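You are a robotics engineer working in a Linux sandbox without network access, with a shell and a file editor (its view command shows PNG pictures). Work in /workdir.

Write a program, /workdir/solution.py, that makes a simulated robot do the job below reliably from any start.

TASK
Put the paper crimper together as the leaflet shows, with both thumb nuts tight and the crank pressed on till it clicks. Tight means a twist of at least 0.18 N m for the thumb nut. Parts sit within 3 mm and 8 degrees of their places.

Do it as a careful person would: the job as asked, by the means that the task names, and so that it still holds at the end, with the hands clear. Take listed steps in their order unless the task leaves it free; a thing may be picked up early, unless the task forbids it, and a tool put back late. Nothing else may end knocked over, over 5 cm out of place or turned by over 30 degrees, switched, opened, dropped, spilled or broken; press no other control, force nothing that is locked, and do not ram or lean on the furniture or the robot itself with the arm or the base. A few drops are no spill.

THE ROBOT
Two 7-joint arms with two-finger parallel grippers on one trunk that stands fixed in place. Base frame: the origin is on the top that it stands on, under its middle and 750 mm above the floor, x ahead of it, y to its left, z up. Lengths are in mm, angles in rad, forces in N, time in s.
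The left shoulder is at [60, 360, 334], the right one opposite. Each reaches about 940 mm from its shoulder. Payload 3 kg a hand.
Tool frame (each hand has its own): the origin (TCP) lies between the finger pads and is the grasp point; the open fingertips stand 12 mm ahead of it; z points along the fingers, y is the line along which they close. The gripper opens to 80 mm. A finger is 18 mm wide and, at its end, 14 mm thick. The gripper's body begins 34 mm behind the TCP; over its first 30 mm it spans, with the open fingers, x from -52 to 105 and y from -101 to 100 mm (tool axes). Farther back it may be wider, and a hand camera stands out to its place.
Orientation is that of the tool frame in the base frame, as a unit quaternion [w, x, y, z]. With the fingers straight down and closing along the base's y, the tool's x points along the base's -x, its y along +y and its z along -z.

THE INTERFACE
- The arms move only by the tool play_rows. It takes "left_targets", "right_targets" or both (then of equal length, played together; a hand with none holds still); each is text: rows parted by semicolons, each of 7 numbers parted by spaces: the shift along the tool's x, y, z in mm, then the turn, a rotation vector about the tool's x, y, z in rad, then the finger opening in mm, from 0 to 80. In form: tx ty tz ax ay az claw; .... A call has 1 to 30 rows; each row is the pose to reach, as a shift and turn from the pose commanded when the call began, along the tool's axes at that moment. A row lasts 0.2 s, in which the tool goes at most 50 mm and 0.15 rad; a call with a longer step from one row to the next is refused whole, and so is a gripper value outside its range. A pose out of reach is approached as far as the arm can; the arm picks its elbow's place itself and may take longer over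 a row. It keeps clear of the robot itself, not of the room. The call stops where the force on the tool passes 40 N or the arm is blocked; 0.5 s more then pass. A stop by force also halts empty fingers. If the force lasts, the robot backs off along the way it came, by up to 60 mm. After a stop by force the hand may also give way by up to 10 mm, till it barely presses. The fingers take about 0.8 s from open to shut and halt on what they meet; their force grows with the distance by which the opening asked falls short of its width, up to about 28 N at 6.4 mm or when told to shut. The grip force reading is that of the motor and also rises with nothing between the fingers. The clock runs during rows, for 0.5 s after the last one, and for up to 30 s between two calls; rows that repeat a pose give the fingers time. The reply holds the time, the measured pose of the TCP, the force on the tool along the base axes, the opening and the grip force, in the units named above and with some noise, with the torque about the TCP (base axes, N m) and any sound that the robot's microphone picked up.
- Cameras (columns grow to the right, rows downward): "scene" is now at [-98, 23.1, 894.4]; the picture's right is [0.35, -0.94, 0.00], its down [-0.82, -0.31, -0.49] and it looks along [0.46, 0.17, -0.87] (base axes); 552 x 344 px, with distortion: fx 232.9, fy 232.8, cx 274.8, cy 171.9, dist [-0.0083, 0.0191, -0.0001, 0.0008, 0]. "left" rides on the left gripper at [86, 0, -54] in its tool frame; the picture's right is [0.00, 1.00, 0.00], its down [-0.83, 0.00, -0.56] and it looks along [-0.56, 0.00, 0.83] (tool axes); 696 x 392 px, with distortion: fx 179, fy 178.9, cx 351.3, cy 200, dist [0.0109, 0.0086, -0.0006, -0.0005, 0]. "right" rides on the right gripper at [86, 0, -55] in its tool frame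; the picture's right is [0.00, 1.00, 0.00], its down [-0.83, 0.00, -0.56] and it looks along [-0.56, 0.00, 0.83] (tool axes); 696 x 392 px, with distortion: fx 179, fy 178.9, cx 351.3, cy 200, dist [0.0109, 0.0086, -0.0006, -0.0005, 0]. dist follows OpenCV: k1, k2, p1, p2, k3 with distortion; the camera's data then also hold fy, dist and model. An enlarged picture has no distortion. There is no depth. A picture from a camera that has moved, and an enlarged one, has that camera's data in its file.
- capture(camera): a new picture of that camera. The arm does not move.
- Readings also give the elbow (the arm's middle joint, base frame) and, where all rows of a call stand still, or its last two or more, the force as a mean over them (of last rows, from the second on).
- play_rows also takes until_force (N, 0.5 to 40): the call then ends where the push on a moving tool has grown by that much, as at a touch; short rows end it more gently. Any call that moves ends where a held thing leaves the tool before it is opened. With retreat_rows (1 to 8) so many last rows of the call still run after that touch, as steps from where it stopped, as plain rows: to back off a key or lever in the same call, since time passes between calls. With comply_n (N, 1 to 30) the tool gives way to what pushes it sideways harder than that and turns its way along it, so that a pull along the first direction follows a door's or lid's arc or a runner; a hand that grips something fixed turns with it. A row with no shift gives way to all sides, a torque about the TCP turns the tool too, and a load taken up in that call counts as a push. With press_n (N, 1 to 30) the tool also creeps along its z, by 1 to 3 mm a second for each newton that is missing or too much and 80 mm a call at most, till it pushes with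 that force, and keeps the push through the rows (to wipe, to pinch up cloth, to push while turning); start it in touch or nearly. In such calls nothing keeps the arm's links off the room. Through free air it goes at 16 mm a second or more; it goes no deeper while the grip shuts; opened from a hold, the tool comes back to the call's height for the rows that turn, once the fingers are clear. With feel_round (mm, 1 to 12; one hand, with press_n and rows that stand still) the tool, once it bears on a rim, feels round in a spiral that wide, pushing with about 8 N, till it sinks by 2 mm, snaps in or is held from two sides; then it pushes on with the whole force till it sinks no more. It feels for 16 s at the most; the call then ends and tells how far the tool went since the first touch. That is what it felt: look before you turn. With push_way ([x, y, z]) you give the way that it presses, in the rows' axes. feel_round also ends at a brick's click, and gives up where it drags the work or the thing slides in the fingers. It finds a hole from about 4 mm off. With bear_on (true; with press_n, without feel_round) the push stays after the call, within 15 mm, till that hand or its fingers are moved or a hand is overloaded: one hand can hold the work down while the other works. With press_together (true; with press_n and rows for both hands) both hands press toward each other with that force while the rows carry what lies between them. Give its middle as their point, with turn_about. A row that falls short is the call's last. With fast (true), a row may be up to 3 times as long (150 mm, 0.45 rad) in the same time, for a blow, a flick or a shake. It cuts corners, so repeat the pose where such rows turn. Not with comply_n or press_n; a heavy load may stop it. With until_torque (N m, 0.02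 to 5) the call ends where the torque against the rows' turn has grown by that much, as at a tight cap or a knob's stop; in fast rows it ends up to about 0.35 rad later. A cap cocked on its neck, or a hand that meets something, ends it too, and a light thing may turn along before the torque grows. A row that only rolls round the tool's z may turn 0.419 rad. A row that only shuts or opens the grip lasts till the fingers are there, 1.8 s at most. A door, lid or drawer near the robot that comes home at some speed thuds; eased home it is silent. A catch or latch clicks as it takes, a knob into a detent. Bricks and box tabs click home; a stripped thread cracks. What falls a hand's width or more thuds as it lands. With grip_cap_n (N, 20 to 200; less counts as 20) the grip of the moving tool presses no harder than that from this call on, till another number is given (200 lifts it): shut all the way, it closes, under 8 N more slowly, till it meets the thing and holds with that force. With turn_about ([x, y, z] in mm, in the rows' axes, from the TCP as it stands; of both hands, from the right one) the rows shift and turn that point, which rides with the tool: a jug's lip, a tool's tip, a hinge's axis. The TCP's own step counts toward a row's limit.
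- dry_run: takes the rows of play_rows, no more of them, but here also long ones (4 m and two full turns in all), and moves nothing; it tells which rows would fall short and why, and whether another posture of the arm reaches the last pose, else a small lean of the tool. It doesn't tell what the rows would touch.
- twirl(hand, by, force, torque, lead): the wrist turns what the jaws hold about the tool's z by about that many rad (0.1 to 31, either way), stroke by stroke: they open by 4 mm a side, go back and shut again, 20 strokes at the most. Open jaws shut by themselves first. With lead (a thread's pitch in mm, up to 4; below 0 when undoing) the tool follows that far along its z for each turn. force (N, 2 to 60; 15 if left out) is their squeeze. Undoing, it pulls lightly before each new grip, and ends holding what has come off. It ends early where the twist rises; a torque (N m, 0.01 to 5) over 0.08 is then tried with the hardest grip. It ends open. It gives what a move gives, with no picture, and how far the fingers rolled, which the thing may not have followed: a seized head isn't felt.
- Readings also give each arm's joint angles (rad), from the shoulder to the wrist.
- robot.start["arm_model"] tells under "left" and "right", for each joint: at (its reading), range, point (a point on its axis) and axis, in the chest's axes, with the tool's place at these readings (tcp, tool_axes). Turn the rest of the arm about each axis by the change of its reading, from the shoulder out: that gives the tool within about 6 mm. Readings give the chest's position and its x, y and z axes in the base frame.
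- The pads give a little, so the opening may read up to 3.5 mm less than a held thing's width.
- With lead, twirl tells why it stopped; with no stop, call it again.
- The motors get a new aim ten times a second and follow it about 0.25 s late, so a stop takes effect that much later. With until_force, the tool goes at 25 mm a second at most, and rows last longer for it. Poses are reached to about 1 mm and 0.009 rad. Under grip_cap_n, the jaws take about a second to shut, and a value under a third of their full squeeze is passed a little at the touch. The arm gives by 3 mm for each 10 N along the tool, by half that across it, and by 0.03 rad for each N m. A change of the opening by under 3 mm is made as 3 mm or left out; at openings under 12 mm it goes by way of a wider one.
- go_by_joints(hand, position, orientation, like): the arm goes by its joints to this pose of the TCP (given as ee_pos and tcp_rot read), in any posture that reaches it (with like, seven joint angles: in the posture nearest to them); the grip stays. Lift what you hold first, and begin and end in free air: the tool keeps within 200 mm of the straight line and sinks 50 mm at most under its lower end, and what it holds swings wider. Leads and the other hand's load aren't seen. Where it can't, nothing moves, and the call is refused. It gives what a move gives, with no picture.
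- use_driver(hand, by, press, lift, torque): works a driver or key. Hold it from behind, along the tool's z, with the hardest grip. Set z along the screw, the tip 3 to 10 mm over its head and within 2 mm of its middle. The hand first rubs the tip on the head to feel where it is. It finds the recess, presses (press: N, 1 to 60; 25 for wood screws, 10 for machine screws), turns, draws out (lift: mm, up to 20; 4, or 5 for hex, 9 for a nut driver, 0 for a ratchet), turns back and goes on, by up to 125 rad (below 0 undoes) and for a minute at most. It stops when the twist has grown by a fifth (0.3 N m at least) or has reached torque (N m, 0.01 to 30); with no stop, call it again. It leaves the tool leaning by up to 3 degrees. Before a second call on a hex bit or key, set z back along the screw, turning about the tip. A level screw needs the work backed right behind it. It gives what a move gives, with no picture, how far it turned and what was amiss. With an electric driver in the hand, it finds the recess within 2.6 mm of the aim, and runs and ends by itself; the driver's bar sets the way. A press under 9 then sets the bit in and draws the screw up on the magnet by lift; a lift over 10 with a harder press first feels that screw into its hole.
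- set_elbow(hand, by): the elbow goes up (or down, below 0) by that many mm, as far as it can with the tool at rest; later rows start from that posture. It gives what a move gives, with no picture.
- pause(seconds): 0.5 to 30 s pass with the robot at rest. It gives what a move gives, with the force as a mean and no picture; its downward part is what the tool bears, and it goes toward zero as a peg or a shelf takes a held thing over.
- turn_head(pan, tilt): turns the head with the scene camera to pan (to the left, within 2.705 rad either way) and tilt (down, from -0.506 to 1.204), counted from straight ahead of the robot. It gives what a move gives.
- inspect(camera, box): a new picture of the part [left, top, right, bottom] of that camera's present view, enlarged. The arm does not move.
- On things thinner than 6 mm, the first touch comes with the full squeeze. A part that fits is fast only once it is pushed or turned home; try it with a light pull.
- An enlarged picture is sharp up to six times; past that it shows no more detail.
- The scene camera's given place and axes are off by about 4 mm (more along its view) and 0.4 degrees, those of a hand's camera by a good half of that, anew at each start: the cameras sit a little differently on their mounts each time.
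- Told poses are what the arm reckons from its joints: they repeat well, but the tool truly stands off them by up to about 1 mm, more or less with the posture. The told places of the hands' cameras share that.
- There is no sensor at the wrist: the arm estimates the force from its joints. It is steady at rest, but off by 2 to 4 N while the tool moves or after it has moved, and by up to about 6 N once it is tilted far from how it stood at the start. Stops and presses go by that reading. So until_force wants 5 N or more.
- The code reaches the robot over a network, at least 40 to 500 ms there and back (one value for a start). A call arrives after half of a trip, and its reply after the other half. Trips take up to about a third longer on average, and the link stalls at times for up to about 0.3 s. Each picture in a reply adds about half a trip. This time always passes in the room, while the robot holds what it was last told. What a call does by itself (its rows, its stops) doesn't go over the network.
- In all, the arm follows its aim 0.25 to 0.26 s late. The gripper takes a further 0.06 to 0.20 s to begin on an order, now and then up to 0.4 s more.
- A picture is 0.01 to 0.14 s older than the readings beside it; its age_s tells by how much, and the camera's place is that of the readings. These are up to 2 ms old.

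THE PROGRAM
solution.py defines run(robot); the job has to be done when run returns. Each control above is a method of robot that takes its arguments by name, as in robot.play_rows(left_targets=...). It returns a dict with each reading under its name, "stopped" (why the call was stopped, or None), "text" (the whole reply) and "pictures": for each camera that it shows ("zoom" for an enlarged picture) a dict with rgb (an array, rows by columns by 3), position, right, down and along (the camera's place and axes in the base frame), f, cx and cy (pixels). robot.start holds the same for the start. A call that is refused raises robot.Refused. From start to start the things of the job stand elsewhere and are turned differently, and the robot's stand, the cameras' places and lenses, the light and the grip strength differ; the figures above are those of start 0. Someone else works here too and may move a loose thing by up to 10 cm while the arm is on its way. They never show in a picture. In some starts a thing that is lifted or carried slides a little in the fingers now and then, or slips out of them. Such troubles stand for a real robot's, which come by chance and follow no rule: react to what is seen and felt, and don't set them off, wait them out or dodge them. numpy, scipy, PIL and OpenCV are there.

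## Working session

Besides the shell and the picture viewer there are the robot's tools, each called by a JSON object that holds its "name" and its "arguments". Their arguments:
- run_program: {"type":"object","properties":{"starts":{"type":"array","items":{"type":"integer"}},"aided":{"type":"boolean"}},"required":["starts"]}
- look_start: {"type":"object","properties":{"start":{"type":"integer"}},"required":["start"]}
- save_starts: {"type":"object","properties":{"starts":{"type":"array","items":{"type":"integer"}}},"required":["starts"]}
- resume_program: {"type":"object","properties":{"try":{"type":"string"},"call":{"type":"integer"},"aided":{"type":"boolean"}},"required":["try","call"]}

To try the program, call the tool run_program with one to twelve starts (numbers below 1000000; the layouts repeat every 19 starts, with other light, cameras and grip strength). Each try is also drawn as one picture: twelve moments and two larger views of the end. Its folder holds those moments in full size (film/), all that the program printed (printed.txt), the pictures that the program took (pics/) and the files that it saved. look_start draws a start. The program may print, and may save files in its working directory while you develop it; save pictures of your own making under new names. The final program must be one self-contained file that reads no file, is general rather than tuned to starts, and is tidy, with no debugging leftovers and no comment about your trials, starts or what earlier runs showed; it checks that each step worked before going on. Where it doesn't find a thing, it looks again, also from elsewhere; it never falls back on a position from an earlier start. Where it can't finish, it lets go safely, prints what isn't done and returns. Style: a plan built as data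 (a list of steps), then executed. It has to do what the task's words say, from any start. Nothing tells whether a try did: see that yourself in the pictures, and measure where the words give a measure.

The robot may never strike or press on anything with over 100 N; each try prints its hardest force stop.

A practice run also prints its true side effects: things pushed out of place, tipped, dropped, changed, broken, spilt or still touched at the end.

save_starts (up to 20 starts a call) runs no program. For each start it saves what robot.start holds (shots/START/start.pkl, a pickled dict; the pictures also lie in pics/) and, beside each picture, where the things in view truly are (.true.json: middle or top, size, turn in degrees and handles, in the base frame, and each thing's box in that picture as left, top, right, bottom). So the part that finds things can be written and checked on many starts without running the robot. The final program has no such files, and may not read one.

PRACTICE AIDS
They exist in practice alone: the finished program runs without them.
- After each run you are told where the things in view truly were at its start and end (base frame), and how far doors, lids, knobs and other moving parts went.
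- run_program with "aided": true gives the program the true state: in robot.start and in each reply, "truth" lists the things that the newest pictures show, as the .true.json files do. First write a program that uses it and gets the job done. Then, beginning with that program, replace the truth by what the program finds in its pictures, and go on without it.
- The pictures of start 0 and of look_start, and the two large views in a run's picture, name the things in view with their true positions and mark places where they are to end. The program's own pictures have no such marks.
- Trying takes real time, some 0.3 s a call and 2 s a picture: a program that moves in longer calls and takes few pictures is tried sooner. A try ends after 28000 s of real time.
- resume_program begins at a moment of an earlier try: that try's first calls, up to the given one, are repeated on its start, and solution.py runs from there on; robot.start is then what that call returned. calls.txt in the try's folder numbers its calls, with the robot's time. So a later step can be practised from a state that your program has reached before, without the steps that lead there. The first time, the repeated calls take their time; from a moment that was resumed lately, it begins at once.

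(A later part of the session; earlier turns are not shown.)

```bash
cd /workdir && cat src/50_arm.py
```

```text
# ---------------------------------------------------------------- the robot

class Setback(Exception):
    """Something went wrong that a new look and a new attempt may mend."""


class Link:
    """The robot's controls and its newest readings."""

    def __init__(self, robot):
        self.robot, self.readings, self.sounds = robot, robot.start, []

    def call(self, control, **arguments):
        try:
            reply = getattr(self.robot, control)(**arguments)
        except self.robot.Refused as refusal:
            raise Setback(f'{control} was refused: {refusal}') from None
        if 'left_ee_pos' in reply:
            self.readings = reply
        self.sounds += [text for text in reply['text'].splitlines() if text.startswith('heard')]
        return reply


class Camera:
    def __init__(self, link, name):
        picture = link.readings['pictures'][name]
        self.link, self.name = link, name
        self.f, self.centre = picture['f'], np.array([picture['cx'], picture['cy']])
        self.size = np.array(picture['rgb'].shape[1::-1])
        self.offset, self.mount_error = np.zeros(3), np.eye(4)

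    def enlarge(self, place, points, margin):
        """A view that frames the points, with the camera at that place."""
        local = carry(inv(place), points)
        depth = np.maximum(local[:, 2:], 10)
        pixels = self.f * local[:, :2] / depth + self.centre
        spare = margin * self.f / depth.mean()
        low, high = pixels.min(0) - spare, pixels.max(0) + spare
        half = self.size / 2 * np.clip(((high - low) / self.size).max(), 1 / 6, 1)
        middle = np.clip((low + high) / 2, half, self.size - half)
        box = [int(round(edge)) for edge in (*(middle - half), *(middle + half))]
        reply = self.link.call('inspect', camera=self.name, box=box)
        return View(reply['pictures']['zoom'], self.offset, self.mount_error)


JOINT_MARGINS = np.array([0.5, 0.4, 0.5, 0.25, 0.5, 0.4, 0.6])


class Chain:
    """Kinematics of one arm, for many postures at once."""

    def __init__(self, start, side):
        model = start['arm_model'][side]
        chest = pose(start['chest position'], np.array(start['chest axes']).T)
        self.at = np.array(model['at'])
        self.low, self.high = np.array(model['range']).T
        self.points = carry(chest, model['point'])
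        axes = np.array(model['axis']) @ chest[:3, :3].T
        self.axes = axes / norm(axes, axis=1)[:, None]
        self.skews = np.array([np.cross(np.eye(3), axis) for axis in self.axes])
        tool = Rotation.from_matrix(np.array(model['tool_axes']).T).as_matrix()
        self.tool = chest @ pose(model['tcp'], tool)

    def forward(self, q):
        """Tool poses, and a point on each joint's axis and that axis."""
        T = np.tile(np.eye(4), (len(q), 1, 1))
        points, axes = np.empty((2, len(q), 7, 3))
        for i, skew in enumerate(self.skews):
            R = T[:, :3, :3]
            points[:, i], axes[:, i] = R @ self.points[i] + T[:, :3, 3], R @ self.axes[i]
            angle = (q[:, i] - self.at[i])[:, None, None]
            R = R @ (np.eye(3) + np.sin(angle) * skew + (1 - np.cos(angle)) * (skew @ skew))
            T[:, :3, :3], T[:, :3, 3] = R, points[:, i] - R @ self.points[i]
        return T @ self.tool, points, axes

    def solve(self, goals, q, rounds=45):
        """Postures near q that reach the goals, and what share of the margins they keep (or -1)."""
        middle, half = (self.low + self.high) / 2, (self.high - self.low) / 2
        for left in range(rounds, 0, -1):
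            T, points, axes = self.forward(q)
            turns = Rotation.from_matrix(goals[:, :3, :3] @ T[:, :3, :3].transpose(0, 2, 1))
            error = np.c_[(goals - T)[:, :3, 3] / 300, turns.as_rotvec()]
            Jt = np.concatenate([np.cross(axes, T[:, None, :3, 3] - points) / 300, axes], 2)
            J = Jt.transpose(0, 2, 1)
            u = (q - middle) / half
            ease = -0.25 * (left > 6) * (u ** 5 + u * [0, 0, 0.5, 0, 0, 0, 0])
            rest = error[..., None] - J @ ease[..., None]
            step = ease + (Jt @ np.linalg.solve(J @ Jt + 1e-3 * np.eye(6), rest))[..., 0]
            step *= 0.4 / np.maximum(np.abs(step).max(1, keepdims=True), 0.4)
            q = np.clip(q + step, self.low, self.high)
        room = (np.minimum(q - self.low, self.high - q) / JOINT_MARGINS).min(1)
        return q, np.where(np.abs(error).max(1) < 0.004, room, -1.0)


def rows_text(rows):
    return ';'.join(' '.join(f'{value:.4f}' for value in row) for row in rows)


class Arm:
    """One arm, its hand's camera, and the thing that it holds (`load`, at `hold` in the tool frame).

    Rows count from the pose last commanded, so that pose is kept in `aim`.
    """

    def __init__(self, link, side):
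        self.link, self.side = link, side
        self.chain, self.camera = Chain(link.readings, side), Camera(link, side)
        self.mount = inv(self.tool) @ camera_pose(link.readings['pictures'][side])
        self.aim, self.opening = self.tool, 80
        self.load = self.hold = self.taken_from = None

    def read(self, name):
        return self.link.readings[f'{self.side}_{name}']

    @property
    def tool(self):
        w, *xyz = self.read('tcp_rot')
        return pose(self.read('ee_pos') + self.camera.offset,
                    Rotation.from_quat([*xyz, w]).as_matrix())

    @property
    def posture(self):
        return np.array(self.read('joint angles'))

    @property
    def twist_felt(self):
        """The torque against a roll about the tool's z."""
        return -np.dot(self.read('torque'), self.tool[:3, 2])

    @property
    def parked(self):
        return np.abs(self.posture - PARKED).max() < 0.35

    def settle(self, reply, aim):
        """Takes in a move's reply; tells whether the move ran to its end."""
        complete = not reply['stopped'] and 'out of reach' not in reply['text']
        lag = untwist(inv(self.tool) @ aim)
        most = np.repeat([0.7, 0.006], 3) * (1 if norm(self.read('ft_force')) < 6 else 10)
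        self.aim = self.tool @ twist(np.clip(lag, -most, most) * complete)
        if self.load:
            self.load.pose = self.tool @ self.hold
            if self.read('width') < 4:
                lost, self.load = self.load, None
                raise Setback(f'the {lost.kind} is no longer in the hand')
        return complete

    def play(self, rows, **options):
        reply = self.link.call('play_rows', **{f'{self.side}_targets': rows_text(rows)}, **options)
        self.opening = rows[-1][6]
        complete = self.settle(reply, self.aim @ twist(np.array(rows[-1][:6])))
        if 'press_n' in options:
            self.aim = self.tool
        return complete

    def move(self, goal, step=45, **options):
        """Goes straight to the goal, by so many mm a row; tells whether it got there."""
        while True:
            way = untwist(inv(self.aim) @ goal)
            if abs(way[5]) > 0.3 and norm(way[:3]) < 1 and norm(way[3:5]) < 0.01:
                return self.roll(way[5], **options)
            count = max(1, int(np.ceil(max(norm(way[:3]) / step, norm(way[3:]) / 0.14))))
            rows = [[*way * k / count, self.opening] for k in range(1, min(count, 30) + 1)]
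            if not self.play(rows, **options):
                return False
            if count <= 30:
                return True

    def can_move(self, goal):
        rows = rows_text([[*untwist(inv(self.aim) @ goal), self.opening]])
        reply = self.link.call('dry_run', **{f'{self.side}_targets': rows})
        return 'would fall short' not in reply['text']

    def roll(self, angle, advance=0.0, **options):
        """Turns about the tool's z and advances along it."""
        count = int(np.ceil(abs(angle) / 0.41))
        return self.play([[0, 0, advance * k / count, 0, 0, angle * k / count, self.opening]
                          for k in range(1, count + 1)], **options)

    def set_fingers(self, opening):
        self.play([[0, 0, 0, 0, 0, 0, opening]] * 2)
        return self.read('width')

    def go(self, posture, goal=None):
        """Goes by the joints to a posture, and tells whether it got there.

        The goal, if given, is the tool's exact pose in that posture.
        """
        goal = self.chain.forward(np.array([posture]))[0][0] if goal is None else goal
        *xyz, w = Rotation.from_matrix(goal[:3, :3]).as_quat().tolist()
        try:
            reply = self.link.call('go_by_joints', hand=self.side, like=list(map(float, posture)),
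                                   position=(goal[:3, 3] - self.camera.offset).tolist(),
                                   orientation=[w, *xyz])
        except Setback:
            return self.glide(posture) and self.move(goal)
        if not self.settle(reply, goal):
            raise Setback(f'the {self.side} arm was stopped on its way')
        return True

    def glide(self, posture):
        """Takes the tool along the same way in rows, which may pass nearer to the other arm."""
        count = int(np.abs(posture - self.posture).sum() / 0.01) + 2
        poses = self.chain.forward(np.linspace(self.posture, posture, count))[0]
        poses = shift(*self.camera.offset) @ poses
        steps = np.array([untwist(inv(a) @ b) for a, b in zip(poses, poses[1:])])
        rows_on = np.maximum(norm(steps[:, :3], axis=1) / 32, norm(steps[:, 3:], axis=1) / 0.11).cumsum()
        marks = poses[1:][np.diff(rows_on.astype(int), append=-1) != 0]
        for leg in np.array_split(marks, len(marks) // 16 + 1):
            if not self.play([[*untwist(inv(self.aim) @ T), self.opening] for T in leg]):
                return False
        return True

    def look(self, points, margin):
        view = self.camera.enlarge(self.tool @ self.mount, points, margin)
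        view.screens = [(finger_shape(round(self.read('width'), 1)), self.tool)]
        view.screens += [tuple(self.load)] if self.load else []
        return view


def folded(swing, roll=0.0):
    """A posture with the hand high up and near the shoulder."""
    return np.array([swing, -0.6, 0, 2.42, 0, 1.32, roll])


PARKED = np.array([-2.55, -0.2, 0, 2.15, 0, 1.6, 0])
```

```bash
cd /workdir && cat src/60_plan.py
```

```text
# ---------------------------------------------------------------- choosing ways for the arms

Way = namedtuple('Way', 'cost index goal posture')
NO_WAY = Way(np.inf, None, None, None)
FLOOR_GAP = 1.0


def balls(points, radius):
    return np.c_[points, np.broadcast_to(radius, len(points))]


def limb_balls(chain, postures):
    """Balls that fill the arm from the elbow to the hand, for each posture."""
    tools, joints, _ = chain.forward(postures)
    elbow, wrist = joints[:, 3], joints[:, 4]
    stem = [tools[:, :3, 3] - back * tools[:, :3, 2] for back in (140, 190, 240)]
    centres = [elbow + (wrist - elbow) * share for share in (0, 0.25, 0.5, 0.75, 1)] + stem
    radii = np.tile([70, 62, 58, 55, 62, 50, 50, 50], (len(postures), 1))
    return np.dstack([np.stack(centres, 1), radii])


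def thing_balls(thing):
    if thing.kind in SLABS:
        return balls(thing.skin[thing.shape.skin[:, 2] > SLABS[thing.kind][2] + 1], 0)
    if thing.kind != 'leaflet':
        return balls(thing.skin, 0)
    # What stands behind the leaflet's line is not surveyed, so that line is kept as a wall.
    wall = [(x, 56, z) for x in span(-620, 620, 22) for z in span(0, 200, 22) if abs(x) > 210]
    return np.vstack([balls(thing.skin, 3), balls(carry(upright(thing.pose), wall), 10)])


class Room:
    """What an arm has to keep clear of: the things, the robot's columns and the parked arm."""

    def __init__(self, arm, other, things, shunned):
        self.arm, self.things, self.shunned = arm, things, shunned
        foot = other.chain.points[0] * [1, 1, 0]
        heights = span(0, 620, 25)
        column = balls(foot + np.outer(heights, UP), np.interp(heights, (150, 300), (102, 118)))
        self.own_column = column[heights < 334] * [1, -1, 1, 1]
        self.balls = np.vstack([balls(np.outer(span(0, 850, 30), UP), 65), column,
                                limb_balls(other.chain, PARKED[None])[0] + [0, 0, 0, 30],
                                *map(thing_balls, things)])

    def floor_gap(self, points):
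        low = points[points[:, 2] < points[:, 2].min() + PLATE_TOP]
        return (low[:, 2] - floor_height(self.things, low, grow=1.5)).min()

    def bulk_gap(self, shape, T):
        """The least distance from a shape's boxes and rods to anything but the floor."""
        every = np.vstack([self.balls, self.own_column])
        near = every[norm(every[:, :3] - carry(T, shape.middle), axis=1) - every[:, 3]
                     < shape.radius + 20]
        local, gap = carry(inv(T), near[:, :3]), 20.0
        beyond = [np.maximum(box[0::2] - local, local - box[1::2]) for box in shape.boxes]
        beyond += [np.c_[norm(local[:, :2] - (x, y), axis=1) - radius,
                         np.maximum(foot - local[:, 2], local[:, 2] - top)]
                   for x, y, radius, foot, top in shape.rods]
        for out in beyond:
            distance = norm(np.maximum(out, 0), axis=1) + np.minimum(out.max(1), 0) - near[:, 3]
            gap = distance.min(initial=gap)
        return gap

    def hand_gap(self, T, opening):
        hand = hand_shape(round(opening))
        if self.floor_gap(carry(T, hand.skin)) < FLOOR_GAP - 0.1:
            return -1.0
        return self.bulk_gap(hand, T)

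    def crowding(self, points):
        """By how many mm things stand too near each point: low ones for fingers, tall ones for a hand."""
        every = np.vstack([self.balls, self.own_column])
        every = every[every[:, 2] - every[:, 3] < 150]
        wanted = every[:, 3] + np.where(every[:, 2] + every[:, 3] > 50, 110, 60)
        return (wanted - cdist(points[:, :2], every[:, :2])).max(1)

    def fits(self, shape, T):
        """Whether a thing could lie there, if only just."""
        return self.bulk_gap(shape, T) > -1 and self.floor_gap(carry(T, shape.skin)) > -3

    def load_gap(self, T):
        if not self.arm.load:
            return 20.0
        shape, place = self.arm.load.shape, T @ self.arm.hold
        return min(self.bulk_gap(shape, place), self.floor_gap(carry(place, shape.skin)))

    def limb_gap(self, posture):
        limb = limb_balls(self.arm.chain, posture[None])[0]
        gaps = cdist(limb[:, :3], self.balls[:, :3]) - limb[:, 3:] - self.balls[:, 3]
        return min(gaps.min(), (limb[:, 2] - limb[:, 3]).min())

    def gaps_along(self, postures, opening):
        """The clearances while the joints turn steadily from posture to posture."""
        steps = np.vstack([np.linspace(a, b, int(np.abs(b - a).max() / 0.08) + 2)
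                           for a, b in zip(postures, postures[1:])])
        for T, posture in zip(self.arm.chain.forward(steps)[0], steps):
            yield min(self.hand_gap(T, opening), self.load_gap(T), self.limb_gap(posture))

    def route(self, start, end, opening):
        """The postures to pass on the shortest clear route from one to another, or None."""
        between = np.linspace(start, end, 6)
        lifted = self.arm.chain.forward(between)[0]
        lifted[:, :3, 3] = np.clip(lifted[:, :3, 3] + 60 * UP, [250, -500, 220], [300, 500, 420])
        stops = np.array([(up, folded(q[0], q[6]))
                          for q, up in zip(between, self.arm.chain.solve(lifted, between, 14)[0])])
        early, late = np.vstack(stops[:3]), np.vstack(stops[3:])
        routes = [[], *([q] for q in (*early, *late)), *product(early, late)]
        routes.sort(key=lambda vias: np.abs(np.diff([start, *vias, end], axis=0)).max(1).sum()
                    + 0.4 * len(vias))
        at_ends = min(min(self.gaps_along([q, q], opening)) for q in (start, end))
        for need in (min(15, at_ends - 1), min(5, at_ends - 3)):
            for vias in routes:
                if all(gap >= need for gap in self.gaps_along([start, *vias, end], opening)):
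                    return vias
        return None

    def postures(self, paths, seeds):
        """For each path and seed: the postures along the path and their room to the joints' ends."""
        chain, count = self.arm.chain, len(seeds)
        q, postures, rooms = np.tile(seeds, (len(paths), 1)), [], []
        for goals in np.repeat(paths, count, 0).swapaxes(0, 1):
            q, room = chain.solve(goals, q, 14 if postures else 36)
            postures.append(q)
            rooms.append(room)
        return (np.stack(postures, 1).reshape(len(paths), count, -1, 7),
                np.min(rooms, 0).reshape(len(paths), count))

    def best(self, paths, opening, costs=0.0, seeds=None):
        """The easiest of the paths. Each lists tool poses, from the innermost to where it is entered."""
        paths = np.array(paths)
        gaps = np.array([self.path_gap(path, opening) for path in paths])
        costs = costs + 0.25 * np.maximum(8 - gaps, 0) + [self.shuns(path[-1]) for path in paths]
        kept = np.flatnonzero(gaps > 0.7)
        if not len(kept):
            return NO_WAY
        if seeds is None:
            out = paths[kept[0], 0, :3, 3] - self.arm.chain.points[0]
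            swing = np.arctan2(out[1], out[0]) * self.arm.chain.axes[0, 2]
            seeds = [[swing, 0, 0, 2.2, twisted, 1, roll]
                     for twisted in (0, -1.5, 1.5) for roll in (-2.6, -0.8, 1)]
        postures, rooms = self.postures(paths[kept], seeds)
        entry = postures[:, :, -1]
        costs = (costs[kept, None] + 2.5 * np.maximum(1 - rooms, 0)
                 + np.abs(entry) @ [0, 0, 0.2, 0, 0.1, 0, 0]
                 + 0.04 * np.abs(entry - self.arm.posture).max(2))
        costs[rooms < 0.15] = np.inf
        best = NO_WAY
        for at in zip(*np.unravel_index(costs.argsort(None), costs.shape)):
            if costs[at] >= best.cost:
                break
            gap = min(map(self.limb_gap, postures[at]))
            cost = costs[at] + 0.05 * max(25 - gap, 0)
            if gap > 3 and cost < best.cost:
                best = Way(cost, kept[at[0]], paths[kept[at[0]], -1], entry[at])
        return best

    def path_gap(self, path, opening):
        gap = self.load_gap(path[-1])
        for T in path:
            gap = gap if gap <= 0 else min(gap, self.hand_gap(T, opening))
        return gap

    def shuns(self, goal):
        """How much a goal is like one that the arm has failed to reach."""
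        misses = [inv(T) @ goal for side, T in self.shunned if side == self.arm.side]
        return sum(5 if norm(untwist(miss)[3:]) < 0.35 else 1.5 for miss in misses
                   if norm(carry(miss, [0, 0, -200]) + [0, 0, 200]) < 35)

    def over_floor(self, T, opening, most):
        """The tool pose, raised a little if its fingers would touch the floor."""
        lack = FLOOR_GAP - self.floor_gap(carry(T, hand_shape(round(opening)).skin))
        return shift(z=np.clip(lack, 0, most)) @ T


# ---------------------------------------------------------------- how the parts are held and seated

Grip = namedtuple('Grip', 'tool width cost cant spare', defaults=(0, 3.5))
Grip.__doc__ = """The tool's pose in the part's frame, and the part's width between the fingers.

With a `cant` the hand comes leaning toward one finger, and the part rights itself between the pads.
The grip still holds when the floor keeps the fingers `spare` mm higher.
"""
Part = namedtuple('Part', 'turns spins grips tilts contact guided seat home phase')
Part.__doc__ = """How a kind of part is handled; the heights are those of its foot over the table.

`turns` leave it looking the same, and it may go on turned by any of `spins`. It can be put down on
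the table at any of the `tilts`. Coming down on the base, it may first touch at `contact`, can be
let go from `guided` on, and is at rest at `seat`; it counts as placed under `home`. Its x axis
then points `phase` degrees from the base's.
"""


def spins(step):
    return [turn('z', angle) for angle in np.arange(0, 359, step)]


def either_way_up(turns, height):
    return turns + [shift(z=height) @ turn('x', 180) @ T for T in turns]


def grip(point, width, pitch=0, depth=0.0, azimuth=0.0, cant=0, cost=0.0):
    """The tool aims at a point of the part, and its TCP stops `depth` short of it."""
    return Grip(downward(point, azimuth, pitch) @ shift(z=-depth), width,
                cost + (abs(pitch) / 25) ** 0.5 + abs(cant) / 10, cant)


def floor_depth(slant, radius):
    """How short the TCP must stop of a lying cylinder's axis for the fingers to clear the floor."""
    slant = np.radians(slant)
    return max(PAD_TIP + PAD_HALF * np.tan(slant) - (radius - FLOOR_GAP - 0.3) / np.cos(slant), 0)


def side_grip(point, radius, pitch, azimuth=0.0, cost=0.0):
    """Across a cylinder that lies on its side."""
    return grip(point, 2 * radius, pitch, floor_depth(90 - abs(pitch), radius), azimuth, cost=cost)


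def flat_grips(point, width, radius, ups, closings):
    """On two flat faces of a part that lies with one of `ups` up: good for moving it elsewhere."""
    return [Grip(pose(point) @ up @ downward((0, 0, 0), closing, slant)
                 @ shift(z=-floor_depth(abs(slant), radius)), width, 1.5 + abs(slant) / 40, spare=7.5)
            for up, closing, slant in product(ups, closings, (0, 25, -15))]


def crank_grips(pitch, azimuth):
    """On the knob and on the hub of a crank that lies flat; one finger just clears its arm."""
    slant = np.radians(90 - abs(pitch))
    knob = 28 + (PAD_TIP - floor_depth(90 - abs(pitch), 8)) * np.sin(slant) + PAD_HALF * np.cos(slant)
    hub = 17.7 - 5.3 * np.tan(slant) - PAD_HALF / np.cos(slant)
    return [side_grip((35.2, 0, knob), 8, pitch, azimuth),
            side_grip((0, 0, hub), 9, pitch, azimuth, cost=0.3)]


def upside_down_grip(height, width, slant):
    """With the pads' lowest corners on a part that lies on its head, to turn it onto its rim."""
    tool = downward((0, 0, height - FLOOR_GAP), 0, 180 + slant)
    return Grip(tool @ shift(x=np.sign(slant) * PAD_HALF, z=-PAD_TIP), width, 3 if slant else 5)


SIDE_PITCHES = (65, 78, 90, -45, -60, -75)
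ON_TEETH, BETWEEN_TEETH = 90, 90 + TOOTH / 2
FLAT = [turn('x', 90), turn('x', -90)]
ROLLER_GRIPS = ([grip((0, 0, 33), 46, p, min(1 + abs(p) / 5, 6), BETWEEN_TEETH, cant)
                 for p in (0, 18, -18, 27, -27, -36) for cant in (0, 10, -10)]
                + [grip((0, 0, 27), 48, p, 6, ON_TEETH, cost=0.3)
                   for p in (-33, -40, -60, -110, 60, 68, 90, 125, 150)]
                + flat_grips((0, -19, 18), 36, 24, FLAT[:1], (0,)))
SLEEVE_GRIPS = ([grip((0, 0, 33 - abs(p) / 8), 18, p) for p in (0, 25, -25)]
                + [side_grip((0, 0, 27), 9, p) for p in SIDE_PITCHES]
                + flat_grips((0, 0, 19.5), 39, 9, [turn('y', 90)], [90]))
BRIDGE_GRIPS = [grip((0, 0, 4), 28, p, 10.5, cant=cant) for p in (0, 15, -15) for cant in (0, 10, -10)]
NUT_GRIPS = ([grip((0, 0, 9.5), 27, p, 7.5)
              for p in (0, 18, -18, 28, -28, 40, -35, 52, *SIDE_PITCHES, 105, 120, -90, -105)]
             + [upside_down_grip(14, 27, slant) for slant in (-28, 0, 52)])
CRANK_GRIPS = ([grip((0, 0, 24), 18, azimuth=a) for a in (0, 180)]
               + [held_by for p in SIDE_PITCHES for a in (90, -90) for held_by in crank_grips(p, a)]
               + flat_grips((0, 0, 13), 26, 9, FLAT, (0, 180))
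               + flat_grips((35.2, 0, 33.2), 29.5, 8, FLAT, (0, 180))
               + flat_grips((16.5, 0, 22), 51, 8, FLAT, (90, -90)))

ROLLER = Part(spins(TOOTH), spins(TOOTH), ROLLER_GRIPS, (0, 90, -90), 35, 27, 16.1, 18.3, 0)
PARTS = {
    'idler roller': ROLLER,
    'drive roller': ROLLER._replace(contact=52.1, phase=TOOTH / 2),
    'sleeve': Part(either_way_up(spins(15), 39), spins(15), SLEEVE_GRIPS, (0,),
                   75, 60, 15.5, 17.7, 0),
    'bridge': Part(either_way_up(spins(180), 8), spins(180), BRIDGE_GRIPS, (0,),
                   79.3, 60, 54.5, 56.5, 0),
    'thumb nut': Part(spins(15), spins(15), NUT_GRIPS, (0, 98, -98), 75, 72, 70.7, 72.5, 0),
    'crank': Part(spins(360), spins(TOOTH), CRANK_GRIPS, (), 79.3, 75.5, 65.3, 77, TOOTH / 2),
}
FINGER_PLAY = 7
CARRY_HEIGHT = 100


def way_to_pick(room, thing, held_by):
    """The way to take a thing with a grip, the tool's pose at the grasp, and the thing's."""
    opening = held_by.width + FINGER_PLAY
    places = [thing.pose @ T for T in PARTS[thing.kind].turns]
    places = [T for T in places if (T @ held_by.tool)[2, 2] < -0.5 and abs((T @ held_by.tool)[2, 1]) < 0.3]
    grasps = [room.over_floor(T @ held_by.tool @ turn('x', held_by.cant), opening, held_by.spare)
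              for T in places]
    paths = [[T, shift(z=35) @ T, shift(z=CARRY_HEIGHT) @ T, T @ shift(z=-35), T @ shift(z=-95)]
             for T in grasps]
    raised = [(G - T @ held_by.tool)[2, 3] for G, T in zip(grasps, places)]
    way = room.best(paths, opening, 0.15 * np.array(raised)) if paths else NO_WAY
    return (way, None, None) if way is NO_WAY else (way, grasps[way.index], places[way.index])


def way_to_seat(room, kind, hold, width, seats):
    """The way to lower a held part onto one of its seats, and the part's pose when it is let go."""
    part, opening, tool = PARTS[kind], width + FINGER_PLAY, inv(hold)
    most, best = part.guided - part.seat, (NO_WAY, None)
    for least in span(0, most, 15) if most > 15 else [0]:
        if best[0].cost < 0.04 * least + 0.5:
            break
        drops = [next((drop for drop in span(least, most, 3)
                       if room.hand_gap(shift(z=drop) @ seat @ tool, opening) > 1.5), most)
                 for seat in seats]
        releases = [shift(z=drop) @ seat for drop, seat in zip(drops, seats)]
        paths = [[T @ tool, T @ tool @ shift(z=-25),
                  *(shift(z=share * (CARRY_HEIGHT - T[2, 3])) @ T @ tool for share in (0.5, 1))]
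                 for T in releases]
        way = room.best(paths, opening, 0.04 * np.array(drops))
        if way.cost < best[0].cost:
            best = way, releases[way.index]
    return best


def resting_places(room, thing, attitudes):
    """Poses of a thing on the freest spots, for each attitude turned every way."""
    spots = np.array([(x, y, 0) for x in span(170, 350, 15) for y in span(-260, 260, 15)])
    spots[:, 2] = floor_height(room.things, spots, -thing.shape.radius - 5)
    spots = spots[(spots[:, 2] == floor_height(room.things, spots, thing.shape.radius + 5))
                  & (spots[:, 2] < PLATE_TOP)]
    crowding = room.crowding(spots)
    for _ in range(4):
        spot = spots[crowding.argmin()]
        crowding[norm(spots - spot, axis=1) < 60] = np.inf
        for R in (spin @ pose(rotation=T[:3, :3]) for T in attitudes for spin in spins(45)):
            foot = np.r_[carry(R, thing.shape.middle)[:2], carry(R, thing.shape.skin)[:, 2].min() - 0.5]
            if room.bulk_gap(thing.shape, pose(spot - foot) @ R) > 5:
                yield pose(spot - foot) @ R


def shoves(room, thing):
    """Paths on which the shut fingers push a thing along, each with the poses that it passes."""
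    tip = [*thing.middle[:2], (thing.skin[:, 2].min() + thing.middle[2]) / 2 + 3]
    for bearing, yaw, pitch in product(range(0, 360, 30), range(0, 360, 45), (0, -25, 25, 45)):
        along = carry(turn('z', bearing), [1, 0, 0])
        at = room.over_floor(downward(tip, bearing + yaw, pitch) @ shift(z=-PAD_TIP), 0, 10)
        starts = (pose(-back * along) @ at for back in span(22, 62, 5))
        start = next((T for T in starts if room.hand_gap(T, 0) > 1.5), None)
        for length in (20, 50) if start is not None else ():
            stroke = [pose(share * (length + 4) * along) @ start for share in (1, 0.5, 0)]
            yield (stroke + [shift(z=35) @ start, shift(z=CARRY_HEIGHT) @ start],
                   [pose(way * along) @ thing.pose for way in span(10, length, 10)])


def way_to_look(room, point, rolls, height=100):
    """The way to hover over a point with room for the rolls, in degrees, of the hand."""
    pitches = np.repeat([0, 20, -20], 12)
    hovers = [downward(point, 30 * k, pitch) @ shift(z=-height) for k, pitch in enumerate(pitches)]
    paths = [[T @ turn('z', roll) for roll in (*rolls[::-1], 0)] for T in hovers]
    return room.best(paths, 70, np.abs(pitches) / 20)
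```

```bash
cd /workdir && sed -n 1,330p src/70_job.py
```

```text
# ---------------------------------------------------------------- the job

ATTEMPTS = 4
CHANGE_OF_ARM, DETOUR = 0.25, 4.0
NUT_WIDTH, NUT_OPENING, HUB_WIDTH = 27, 36, 18
TOUCH = 10
THREAD_PITCH, NUT_SEAT, STROKE = 1.25, 62.5, 3.8
TIGHT = 0.3
CRANK_TOP, CRANK_PUSHES = 26.0, (33, 38)

Grasp = namedtuple('Grasp', 'cost arm way grip tool place direct')


class Job:
    def __init__(self, robot):
        self.link = Link(robot)
        self.scene = Camera(self.link, 'scene')
        self.arms = {side: Arm(self.link, side) for side in ('left', 'right')}
        self.base, self.loose, self.mounted = None, [], []
        self.shunned, self.detours = [], []

    # -------- what is where

    @property
    def things(self):
        return [self.base] * (self.base is not None) + self.loose + self.mounted

    def missing(self):
        kinds = list(INVENTORY)
        for thing in self.things:
            kinds.remove(thing.kind)
        return kinds

    def mounted_at(self, kind, x):
        return next((t for t in self.mounted if t.kind == kind and abs(t.seat[0, 3] - x) < 20), None)

    def assembly(self):
        """The base, flat on the table, with all that is on it."""
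        return Thing('base', upright(shift(z=-self.base.pose[2, 3]) @ self.base.pose),
                     Assembly(self.mounted))

    def place_base(self, T):
        self.base.pose = T
        for thing in self.mounted:
            thing.pose = T @ thing.seat

    def survey(self):
        """Finds the base and all that is loose: with the scene camera, then with the hands'."""
        for arm in self.arms.values():
            self.park(arm)
        self.link.call('turn_head', pan=0.0, tilt=1.15)
        place = camera_pose(self.link.call('capture', camera='scene')['pictures']['scene'])
        patches = [rectangle(x - 110, x + 110, y - 195, y + 195, 0, 2)[:, :3]
                   for x in (200, 380) for y in (320, 30, -260)]
        former = self.base and self.assembly()
        self.base, self.loose = None, []
        try:
            self.take_stock([self.scene.enlarge(place, patch, 15) for patch in patches], former)
            for arm, y in zip(self.arms.values(), (-40, 40)):
                if self.missing():
                    self.travel(arm, way_to_look(self.room(arm), (260, y, 0), (), height=290))
                    self.take_stock([arm.look(patch, 15) for patch in patches], former)
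            if self.base is None:
                raise Setback('the base is not to be seen')
        finally:
            self.base = self.base or former and Thing('base', former.pose)

    def take_stock(self, views, former):
        survey = Survey(views)
        if self.base is None:
            found = survey.find('base', [], like=former)
            if found is None:
                return
            self.base = Thing('base', found.pose)
            way = 1 if former else survey.pinker_end(found.pose)
            self.place_base(found.pose @ turn('z', 0 if way > 0 else 180))
        for thing in self.things:
            survey.cover(thing)
        for kind in self.missing():
            thing = survey.find(kind, self.things)
            if thing:
                self.loose.append(thing)
                survey.cover(thing)

    def calibrate(self, side):
        """Measures, on the bare base, how the hand's camera sits and how far the others are off."""
        arm, base = self.arms[side], self.base
        way = way_to_look(self.room(arm), base.pose[:3, 3], (75, 150), height=125)
        if not self.travel(arm, way, 70):
            raise Setback(f'the {side} arm does not get to the base')
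        arm.camera.mount_error, views = np.eye(4), []
        for roll in (0, 75, 75):
            arm.move(arm.aim @ turn('z', roll))
            views.append(arm.look(base.skin, 14))
        pad_view = arm.look(carry(arm.tool, finger_shape(70).edges[:, :3]), 6)
        pads, pad_view.screens = pad_view.screens[0], []
        surveyed = base.pose
        tries = [(view, Thing('base', shift(z=z) @ surveyed)) for view in views for z in (-4, 0, 4)]
        sightings = [seen.pose for view, seen in tries if locate([view], seen, [])]
        if not sightings:
            raise Setback('the base is not where it was seen')
        rough = pose(np.median(sightings, 0)[:3, 3], sightings[0][:3, :3])
        arm.camera.mount_error, T = fit_mount(views, rough, pad_view, pads)
        if support(views, BASE_CIRCLES, T) < 0.5 or support([pad_view], *pads) < 0.3:
            raise Setback(f'the {side} camera could not be calibrated')
        arm.camera.offset[2] -= T[2, 3]
        arm.aim = shift(z=-T[2, 3]) @ arm.aim
        base.pose = upright(shift(z=-T[2, 3]) @ T)
        correction = (base.pose - surveyed)[:3, 3] * [1, 1, 0]
        self.scene.offset += correction
        for thing in self.loose:
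            thing.pose = pose(correction) @ thing.pose

    def glances(self, arm, points, margin):
        """Two views of the points from well apart; the hand ends where it began."""
        here = arm.aim
        changes = [turn('z', 70), turn('z', -70), turn('z', 45), turn('z', -45),
                   shift(y=55, z=-15), shift(y=-55, z=-15), shift(z=-50)]
        paths = [[here @ twist(untwist(change) / 2), here @ change] for change in changes]
        way = self.room(arm).best(paths, arm.read('width'), np.array([0, 0, 0.6, 0.6, 1, 1, 3]),
                                  seeds=[arm.posture])
        views = []
        if way is not NO_WAY:
            arm.move(way.goal)
            views.append(arm.look(points, margin))
            arm.move(here)
        return views + [arm.look(points, margin)]

    def measure_base(self, arm):
        """Looks at the base from where the hand is, and gives those views."""
        views = self.glances(arm, np.vstack([t.skin for t in [self.base, *self.mounted]]), 6)
        whole = self.assembly()
        if not locate(views, whole, self.loose):
            raise Setback('the base is not where it was')
        self.place_base(whole.pose)
        return views

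    def tip_offset(self, views, x, top):
        """How far the tip of the post or shaft at x stands from where the base's pose puts it."""
        expected = self.base.pose @ shift(x, 0, top)
        T = fit(views, TIP, expected, [1, 1, 0.5, 0.01, 0.01, 0.01], reach=1.5)
        return (T - expected)[:2, 3] * (support(views, TIP, T) > 0.5)

    def hover_near(self, thing, arms):
        """Brings the handiest of the arms over a thing, with its fingers out of the view."""
        for _ in range(ATTEMPTS):
            arm, way = self.easiest(lambda arm: way_to_look(self.room(arm), thing.middle, ()), arms)
            if self.travel(arm, way, 70):
                return arm
        raise Setback(f'no hand gets near the {thing.kind}')

    def examine(self, arm, thing):
        """Measures a thing, and the loose ones that lie next to it, from close by."""
        self.hover_near(thing, [arm])
        near = [t for t in thing.neighbours(self.loose, gap=25) if t.kind not in SLABS]
        views = self.glances(arm, np.vstack([t.skin for t in [thing, *near]]), 20)
        if not locate(views, thing, self.things):
            raise Setback(f'the {thing.kind} is not where it was seen')
        for other in near:
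            locate(views, other, self.things)

    def measure_hold(self, arm):
        """Looks how the load sits in the fingers."""
        thing, axes = arm.load, arm.tool[:3, :3]
        view = arm.look(thing.skin, 10)
        view.screens.pop()
        fits = [fit([view], thing.shape, shift(z=-slide) @ thing.pose, [3, 0.5, 3, 1, 10, 5],
                    reach=reach, axes=axes) for slide, reach in ((0, 2), (0, 5), (3, 5), (6, 5), (9, 5))]
        T = max(fits, key=lambda T: support([view], thing.shape, T))
        if support([view], thing.shape, T) < 0.35:
            raise Setback(f'the {thing.kind} does not sit in the fingers as it should')
        thing.pose, arm.hold = T, inv(arm.tool) @ T

    # -------- getting about

    def other(self, arm):
        return next(other for other in self.arms.values() if other is not arm)

    def room(self, arm, but=None):
        return Room(arm, self.other(arm), [t for t in self.things if t is not but], self.shunned)

    def rise(self, arm, height=CARRY_HEIGHT):
        """Lifts the fingers and their load straight up, to that height at least."""
        points = carry(arm.aim, hand_shape(round(arm.opening)).skin)
        lowest = min(points[:, 2].min(), arm.load.skin[:, 2].min() if arm.load else np.inf)
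        if lowest < height - 2:
            arm.move(shift(z=height - lowest) @ arm.aim, step=25)

    def park(self, arm):
        if arm.parked:
            return
        if self.base is None:
            self.rise(arm, 330)
            aside = arm.go(folded(-0.9))
        else:
            aside = self.follow(arm, folded(-0.9))
        if not (aside and arm.go(PARKED)):
            raise Setback(f'the {arm.side} arm cannot be parked')

    def follow(self, arm, posture, goal=None):
        vias = self.room(arm).route(arm.posture, posture, arm.read('width'))
        return vias is not None and all(map(arm.go, vias)) and arm.go(posture, goal)

    def travel(self, arm, way, opening=None):
        """Takes the arm to where a way is entered; a way that it cannot get to is shunned."""
        if way is NO_WAY:
            raise Setback(f'the {arm.side} arm finds no way')
        self.park(self.other(arm))
        if arm.parked:
            arm.go(folded(-0.6))
        if opening is not None and abs(opening - arm.opening) > 2:
            arm.set_fingers(opening)
        self.shunned.append((arm.side, way.goal))
        arrived = self.follow(arm, way.posture, way.goal)
        if arrived:
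            self.shunned.pop()
        else:
            self.follow(arm, folded(0))
        return arrived

    def reachable(self, arm, way, goal):
        """Asks the robot itself; a way that it turns down is shunned from then on."""
        if arm.can_move(goal):
            return True
        self.shunned.append((arm.side, way.goal))
        return False

    def easiest(self, find_way, arms=None):
        """The arm whose way is the easier one, and that way; the arm at work is preferred."""
        ways = [(arm, find_way(arm)) for arm in arms or self.arms.values()]
        return min(ways, key=lambda entry: entry[1].cost + CHANGE_OF_ARM * entry[0].parked)

    # -------- handling the parts

    def seats(self, kind, x):
        part, idler = PARTS[kind], self.mounted_at('idler roller', -PIN_X)
        phase = part.phase - (heading(idler.seat) if kind == 'drive roller' and idler else 0)
        return [self.base.pose @ shift(x, 0, part.seat) @ turn('z', phase) @ spin for spin in part.spins]

    def choose_grasp(self, thing, x):
        """The grasp that suits both the picking and the seating at x best, or None.

        A grasp with which the thing cannot be seated will do for moving it to a better spot.
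        """
        rooms = {arm: self.room(arm, but=thing) for arm in self.arms.values()}
        options = [(held_by.cost + CHANGE_OF_ARM * arm.parked, held_by, arm)
                   for held_by, arm in product(PARTS[thing.kind].grips, rooms)]
        choice = None
        for cost, held_by, arm in sorted(options, key=lambda option: option[0]):
            least = choice.cost if choice else np.inf
            if cost + 0.3 > least:
                break
            way, tool, place = way_to_pick(rooms[arm], thing, held_by)
            if cost + way.cost < least:
                seating, _ = way_to_seat(rooms[arm], thing.kind, inv(held_by.tool), held_by.width,
                                         self.seats(thing.kind, x))
                stands = carry(held_by.tool, hand_shape(round(held_by.width)).skin)[:, 2].min() > FLOOR_GAP
                detour = DETOUR * (1 if stands or thing.kind == 'crank' else 1.5)
                cost += way.cost + min(seating.cost, detour) + sum(held_by is g for g in self.detours)
                if cost < least:
                    choice = Grasp(cost, arm, way, held_by, tool, place, seating.cost < detour)
        return choice

    def pick(self, thing, x):
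        """Takes up a loose thing that is to go on the base at x, and gives the grasp."""
        seen_by = None
        for _ in range(2 * ATTEMPTS):
            grasp = self.choose_grasp(thing, x)
            arm = grasp.arm if grasp else self.arms['right' if thing.middle[1] > 0 else 'left']
            if arm is not seen_by:
                self.examine(arm, thing)
                seen_by = arm
                continue
            if grasp is None:
                self.nudge(arm, thing, x)
                seen_by = None
                continue
            if not self.travel(arm, grasp.way, grasp.grip.width + FINGER_PLAY):
                continue
            views, around = [arm.look(thing.skin, 12)], thing.neighbours(self.things)
            T = fit(views, *thing, [4, 4, 0.1, 0.1, 0.1, 1], around)
            if support(views, thing.shape, T, around) < 0.35 or norm((T - thing.pose)[:3, 3]) > 2:
                seen_by = None
            elif self.reachable(arm, grasp.way, grasp.tool):
                self.take(thing, grasp)
                return grasp
        raise Setback(f'the {thing.kind} could not be approached')

    def close_in(self, arm, tool, free):
        """Advances along the fingers to a pose; the last mm, from `free` on, by touch."""
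        arm.move(tool @ shift(z=-free))
        arm.move(tool, step=4.5, until_force=TOUCH)
        if norm((arm.tool - tool)[:3, 3]) > 2.5:
            raise Setback('the fingers met something on their way')

    def take(self, thing, grasp):
        arm, uncant = grasp.arm, turn('x', -grasp.grip.cant)
        self.close_in(arm, grasp.tool, 55)
        if not -4 < arm.set_fingers(0) - grasp.grip.width < 2.5 + abs(grasp.grip.cant):
            raise Setback(f'the fingers did not close on the {thing.kind}')
        (self.loose if thing.seat is None else self.mounted).remove(thing)
        arm.load, arm.taken_from, seat, thing.seat = thing, grasp.place, thing.seat, None
        self.link.sounds.clear()
        arm.hold = inv(arm.tool @ uncant) @ grasp.place
        arm.hold[1, 3] = inv(grasp.grip.tool)[1, 3]
        if seat is None:
            arm.move(shift(z=20) @ arm.aim, step=8)
        elif not self.comes_off(arm):
            self.let_go(arm, self.base.pose @ seat)
            raise Setback(f'the {thing.kind} is caught on the base')
        self.rise(arm)

    def comes_off(self, arm):
        """Draws the load off the base with a light pull; one that is caught stays where it is."""
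        here = arm.aim
        if arm.move(shift(z=20) @ here, step=2, until_force=TOUCH):
            return True
        arm.move(here)
        return False

    def let_go(self, arm, seat=None):
        """Opens the fingers a little and draws them back; the load may drop onto a seat."""
        thing, arm.load = arm.load, None
        if thing and seat is not None:
            thing.rivals, thing.seat, thing.placed = [inv(seat) @ thing.pose], inv(self.base.pose) @ seat, False
            self.mounted.append(thing)
            thing.pose = seat
        elif thing:
```

```bash
cd /workdir && sed -n 330,640p src/70_job.py
```

```text
        elif thing:
            self.loose.append(thing)
        if arm.opening == 0 and arm.read('width') > 4:
            arm.set_fingers(arm.read('width') + FINGER_PLAY + 2)
        if arm.tool[2, 3] < CARRY_HEIGHT + 20:
            arm.move(arm.aim @ shift(z=-25), step=12)
            self.rise(arm)

    def most_promising(self, room, paths, opening, kind, places, x):
        """The way among the paths that leaves a part at the best place for going on the base at x."""
        crowding = room.crowding(np.array([carry(T, SHAPES[kind].middle) for T in places]))
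        costs, judged = np.array([lean(T) for T in places]) / 30 + crowding.clip(0) / 15, set()
        for _ in range(25):
            way = room.best(paths, opening, costs)
            if way is NO_WAY or x is None or way.index in judged:
                break
            judged.add(way.index)
            then = self.choose_grasp(Thing(kind, places[way.index]), x)
            costs[way.index] += then.cost if then else 30
            if then and then.direct and then.cost < DETOUR:
                break
        return way

    def nudge(self, arm, thing, x):
        """Pushes a thing that no grasp reaches to a freer place."""
        room = self.room(arm, but=thing)
        free = [(path, places[-1]) for path, places in shoves(self.room(arm), thing)
                if all(room.fits(thing.shape, T) for T in places)]
        if not free:
            raise Setback(f'no grasp reaches the {thing.kind}')
        paths, places = zip(*free)
        self.loose.remove(thing)
        way = self.most_promising(room, paths, 0, thing.kind, places, x)
        self.loose.append(thing)
        if self.travel(arm, way, 0):
            end, _, start, *_ = paths[way.index]
            if arm.move(start, step=4.5, until_force=TOUCH):
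                arm.move(end, step=4, until_force=TOUCH)
                thing.pose = places[way.index]
                arm.move(pose(0.1 * (start - end)[:3, 3]) @ arm.aim)
            self.rise(arm)

    def set_aside(self, arm, x=None):
        """Puts the load on a free spot, if it can on one from which it will go on the base at x."""
        self.rise(arm)
        thing, room = arm.load, self.room(arm)
        across = np.r_[0, 0, 0, inv(arm.hold)[:3, 1]]
        tilted = [twist(np.radians(tilt) * across) for tilt in PARTS[thing.kind].tilts]
        rests = list(resting_places(room, thing, tilted + [arm.taken_from]))
        opening = arm.read('width') + FINGER_PLAY
        releases = [room.over_floor(rest @ inv(arm.hold), opening, 6) for rest in rests]
        paths = [[T, T @ shift(z=-25), shift(z=CARRY_HEIGHT) @ T] for T in releases]
        way = self.most_promising(room, paths, opening, thing.kind, rests, x)
        if not self.travel(arm, way):
            raise Setback(f'the {thing.kind} cannot be put down')
        rest = paths[way.index][0]
        arm.move(shift(z=25) @ rest, step=15)
        arm.move(shift(z=-1) @ rest, step=2, until_force=TOUCH)
        self.let_go(arm)

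    def lower(self, arm, release):
        """Threads the load onto its pin or post; tells whether it went on far enough to let go."""
        part = PARTS[arm.load.kind]

        def down_to(height, **options):
            arm.move(shift(z=height - release[2, 3]) @ release @ inv(arm.hold), **options)
            return arm.load.pose[2, 3] < height + 1.2

        down_to(CARRY_HEIGHT - 5)
        down_to(part.contact + 3, step=20)
        for _ in range(2):
            entry = max(part.contact - 7, release[2, 3])
            free = arm.load.pose[2, 3] < entry + 1.2 or down_to(entry, step=1.2, until_force=TOUCH)
            if free and down_to(release[2, 3], step=2.5, until_force=TOUCH):
                return True
            blocked = arm.load.pose[2, 3]
            if blocked < part.guided:
                return True
            arm.play([[0, 0, 0, 0, 0, 0, 0]] * 2, press_n=9, push_way=(-UP @ arm.tool[:3, :3]).tolist(),
                     feel_round=1 if blocked < part.contact - 4 else 2.5)
            if arm.load.pose[2, 3] < max(part.guided, min(blocked - 2.5, release[2, 3] + 3.5)):
                return True
            release = shift(*(arm.load.pose - release)[:2, 3]) @ release
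        return False

    def seat(self, arm, x):
        """Puts the load on the base at x; tells whether this grip got it there."""
        kind, width = arm.load.kind, arm.read('width') + 1
        for _ in range(ATTEMPTS):
            way, release = way_to_seat(self.room(arm), kind, arm.hold, width, self.seats(kind, x))
            if way is NO_WAY:
                break
            if not self.travel(arm, way):
                continue
            views = self.measure_base(arm)
            self.measure_hold(arm)
            seat = min(self.seats(kind, x), key=lambda seat: norm((seat - release)[:3, :3]))
            off = self.tip_offset(views, x, PARTS[kind].contact) if self.mounted_at('bridge', 0) else (0, 0)
            way, release = way_to_seat(self.room(arm), kind, arm.hold, width, [shift(*off) @ seat])
            if way is not NO_WAY and self.reachable(arm, way, release @ inv(arm.hold)):
                if self.lower(arm, release) or not self.comes_off(arm):
                    self.let_go(arm, seat)
                    return True
                self.rise(arm)
        return False

    def in_place(self, arm, thing, x, below=None):
        """Whether a look shows the thing on its pin or post at x, and its foot below a height."""
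        thing.placed = False
        if not locate(self.measure_base(arm), thing, self.things):
            self.mounted.remove(thing)
            raise Setback(f'the {thing.kind} is not on the base')
        seat = thing.seat = inv(self.base.pose) @ thing.pose
        if norm(seat[:2, 3] - (x, 0)) < 2 and lean(seat) < 6 and seat[2, 3] < PARTS[thing.kind].home:
            thing.seat, thing.placed = shift(x, 0, seat[2, 3]) @ turn('z', heading(seat)), True
        return thing.placed and (below is None or seat[2, 3] < below)

    def mount(self, kind, x):
        thing = self.mounted_at(kind, x)
        if thing and (thing.placed or self.in_place(self.hover_near(thing, None), thing, x)):
            return
        thing = thing or min((t for t in self.loose if t.kind == kind), default=None,
                             key=lambda t: lean(t.pose) > 20)
        if thing is None:
            raise Setback(f'no {kind} is to be seen')
        for _ in range(ATTEMPTS):
            grasp = self.pick(thing, x)
            if not (grasp.direct and self.seat(grasp.arm, x)):
                self.detours.append(grasp.grip)
                self.set_aside(grasp.arm, x)
            elif self.in_place(grasp.arm, thing, x):
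                return
        raise Setback(f'the {kind} does not go on')

    # -------- working on the mounted parts

    def hover_over(self, thing, x, height, opening, azimuths, rolls=()):
        """Brings a hand over a mounted thing, ready to come down to that height on it and to roll.

        Gives the arm and the tool's pose at that height, by a new look.
        """
        def find_way(arm):
            grasps = [thing.pose @ downward((0, 0, height), azimuth) for azimuth in azimuths]
            paths = [[T @ turn('z', roll) for roll in (*rolls[::-1], 0)] + [shift(z=45) @ T] for T in grasps]
            return self.room(arm, but=thing).best(paths, opening)

        for _ in range(ATTEMPTS):
            arm, way = self.easiest(find_way)
            if not self.travel(arm, way, opening):
                continue
            if not self.in_place(arm, thing, x):
                raise Setback(f'the {thing.kind} is no longer in its place')
            grasp = pose(thing.pose[:3, 3] + height * UP, way.goal[:3, :3])
            if self.reachable(arm, way, grasp):
                return arm, grasp
        raise Setback(f'the {thing.kind} is out of reach')

    def regrip(self, arm, grasp, back):
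        """Opens, rolls back by an angle to the grasp, and shuts again."""
        if back:
            arm.set_fingers(NUT_OPENING)
            arm.roll(-back)
        if norm(untwist(inv(arm.aim) @ grasp) * np.repeat([1, 60], 3)) > 0.8:
            arm.move(grasp)
        if arm.set_fingers(0) < NUT_WIDTH - 4:
            raise Setback('the fingers did not close on the thumb nut')

    def tighten(self, x):
        """Screws a nut down in strokes, then turns on in small steps till its twist shows it tight."""
        self.mount('thumb nut', x)
        nut, height = self.mounted_at('thumb nut', x), 17
        arm, grasp = self.hover_over(nut, x, height, NUT_OPENING,
                                     range(0, 360, 15), np.degrees(span(0, STROKE, 0.55))[1:])
        self.close_in(arm, grasp, 22)
        idle = arm.twist_felt
        to_go, rolled, tight, stops = nut.seat[2, 3] - NUT_SEAT, 0.0, False, 0
        for stroke in range(24):
            self.regrip(arm, grasp, rolled)
            advance = np.clip(to_go, 0, THREAD_PITCH * STROKE / (2 * np.pi))
            if stroke == 0:
                arm.roll(STROKE, advance, press_n=6)
            elif stops > (to_go > 2):
                tight, stops = self.turn_tight(arm, idle), 0
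            else:
                free = arm.roll(STROKE, advance, until_torque=0.25) and to_go > -1
                stops = 0 if free else stops + 1
            if tight:
                break
            rolled = np.radians((heading(grasp) - heading(arm.tool) + 20) % 360 - 20)
            advance = THREAD_PITCH * rolled / (2 * np.pi)
            grasp, to_go = shift(z=-np.clip(to_go, 0, advance)) @ grasp, to_go - advance
        self.let_go(arm)
        nut.rivals = [shift(z=up) for up in (4, 8)]
        nut.seat[2, 3] = NUT_SEAT
        if not self.in_place(arm, nut, x, NUT_SEAT + 1.5) or not tight:
            raise Setback('the thumb nut is not down and tight')

    def turn_tight(self, arm, idle):
        """Turns on in small steps; tells whether the nut is tight.

        It is when it holds a high twist for three steps, or till its knurl wedges the fingers apart.
        """
        twists, narrowest = [0.0, 0.0], arm.read('width')
        for _ in range(12):
            arm.roll(0.12)
            twists.append(arm.twist_felt - idle)
            narrowest = min(narrowest, arm.read('width'))
            wedged = arm.read('width') > narrowest + 0.6
            if min(twists[-3:]) > TIGHT or wedged and max(twists[-2:]) > TIGHT:
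                return True
        return False

    def press_crank(self):
        """Pushes on the hub with the shut fingers till the crank clicks."""
        self.mount('crank', PIN_X)
        crank, seat = self.mounted_at('crank', PIN_X), PARTS['crank'].seat
        arm, touch = self.hover_over(crank, PIN_X, CRANK_TOP + PAD_TIP, 0, (0, 180))
        for push in CRANK_PUSHES:
            if not self.clicked():
                arm.move(shift(z=4) @ touch, step=15)
                arm.move(shift(z=seat - crank.seat[2, 3] - 14) @ touch, step=0.8, until_force=push)
        arm.move(shift(z=45) @ touch, step=15)
        crank.rivals = [shift(z=seat - crank.seat[2, 3])]
        if not self.in_place(arm, crank, PIN_X, seat + 1.5) or not self.clicked():
            raise Setback('the crank has not clicked home')

    def clicked(self):
        return any(word in sound for sound in self.link.sounds for word in ('snap', 'click'))

    def aim_crank(self):
        """Turns the crank to where the leaflet shows it."""
        crank, opening = self.mounted_at('crank', PIN_X), HUB_WIDTH + FINGER_PLAY
        for _ in range(ATTEMPTS):
            roll = wrap(heading(crank.seat) - PARTS['crank'].phase)
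            if abs(roll) < 3:
                return
            roll = np.clip(roll, -100, 100)
            arm, grasp = self.hover_over(crank, PIN_X, 24, opening, (0, 180), span(0, roll, 30)[1:])
            self.close_in(arm, grasp, 22)
            arm.set_fingers(0)
            arm.move(arm.aim @ turn('z', roll), until_torque=0.6)
            crank.seat = crank.seat @ turn('z', -roll)
            self.place_base(self.base.pose)
            self.let_go(arm)
            if not self.in_place(arm, crank, PIN_X, PARTS['crank'].seat + 1.5):
                raise Setback('the crank is no longer home')
        raise Setback('the crank does not turn')

    def clear_hands(self):
        for arm in self.arms.values():
            if arm.load:
                self.set_aside(arm)
            self.let_go(arm)
            self.park(arm)

    def persist(self, name, action, arguments):
        """Carries out a step; after a setback it clears the hands, looks again and tries anew."""
        for attempt in range(ATTEMPTS + 1):
            try:
                if attempt:
                    self.clear_hands()
                    self.survey()
                action(self, *arguments)
                return True
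            except Setback as setback:
                print(f'{name}: {setback}')
        return False


PLAN = [
    ('find the parts', Job.survey),
    ('calibrate the left camera', Job.calibrate, 'left'),
    ('calibrate the right camera', Job.calibrate, 'right'),
    ('idler roller on the white pin', Job.mount, 'idler roller', -PIN_X),
    ('drive roller on the pink pin', Job.mount, 'drive roller', PIN_X),
    ('first sleeve on its post', Job.mount, 'sleeve', -POST_X),
    ('second sleeve on its post', Job.mount, 'sleeve', POST_X),
    ('bridge over the posts and shafts', Job.mount, 'bridge', 0.0),
    ('first thumb nut on its post', Job.mount, 'thumb nut', -POST_X),
    ('first thumb nut tight', Job.tighten, -POST_X),
    ('second thumb nut on its post', Job.mount, 'thumb nut', POST_X),
    ('second thumb nut tight', Job.tighten, POST_X),
    ('crank on the drive shaft', Job.mount, 'crank', PIN_X),
    ('crank pressed till it clicks', Job.press_crank),
    ('crank turned as in the leaflet', Job.aim_crank),
    ('hands clear', Job.clear_hands),
]


def run(robot):
    job = Job(robot)
    for number, (name, action, *arguments) in enumerate(PLAN):
        if not job.persist(name, action, arguments):
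            try:
                job.clear_hands()
            except Setback as setback:
                print(f'hands clear: {setback}')
            print('Not done:', '; '.join(step[0] for step in PLAN[number:]))
            return
    print('The paper crimper is put together.')
```

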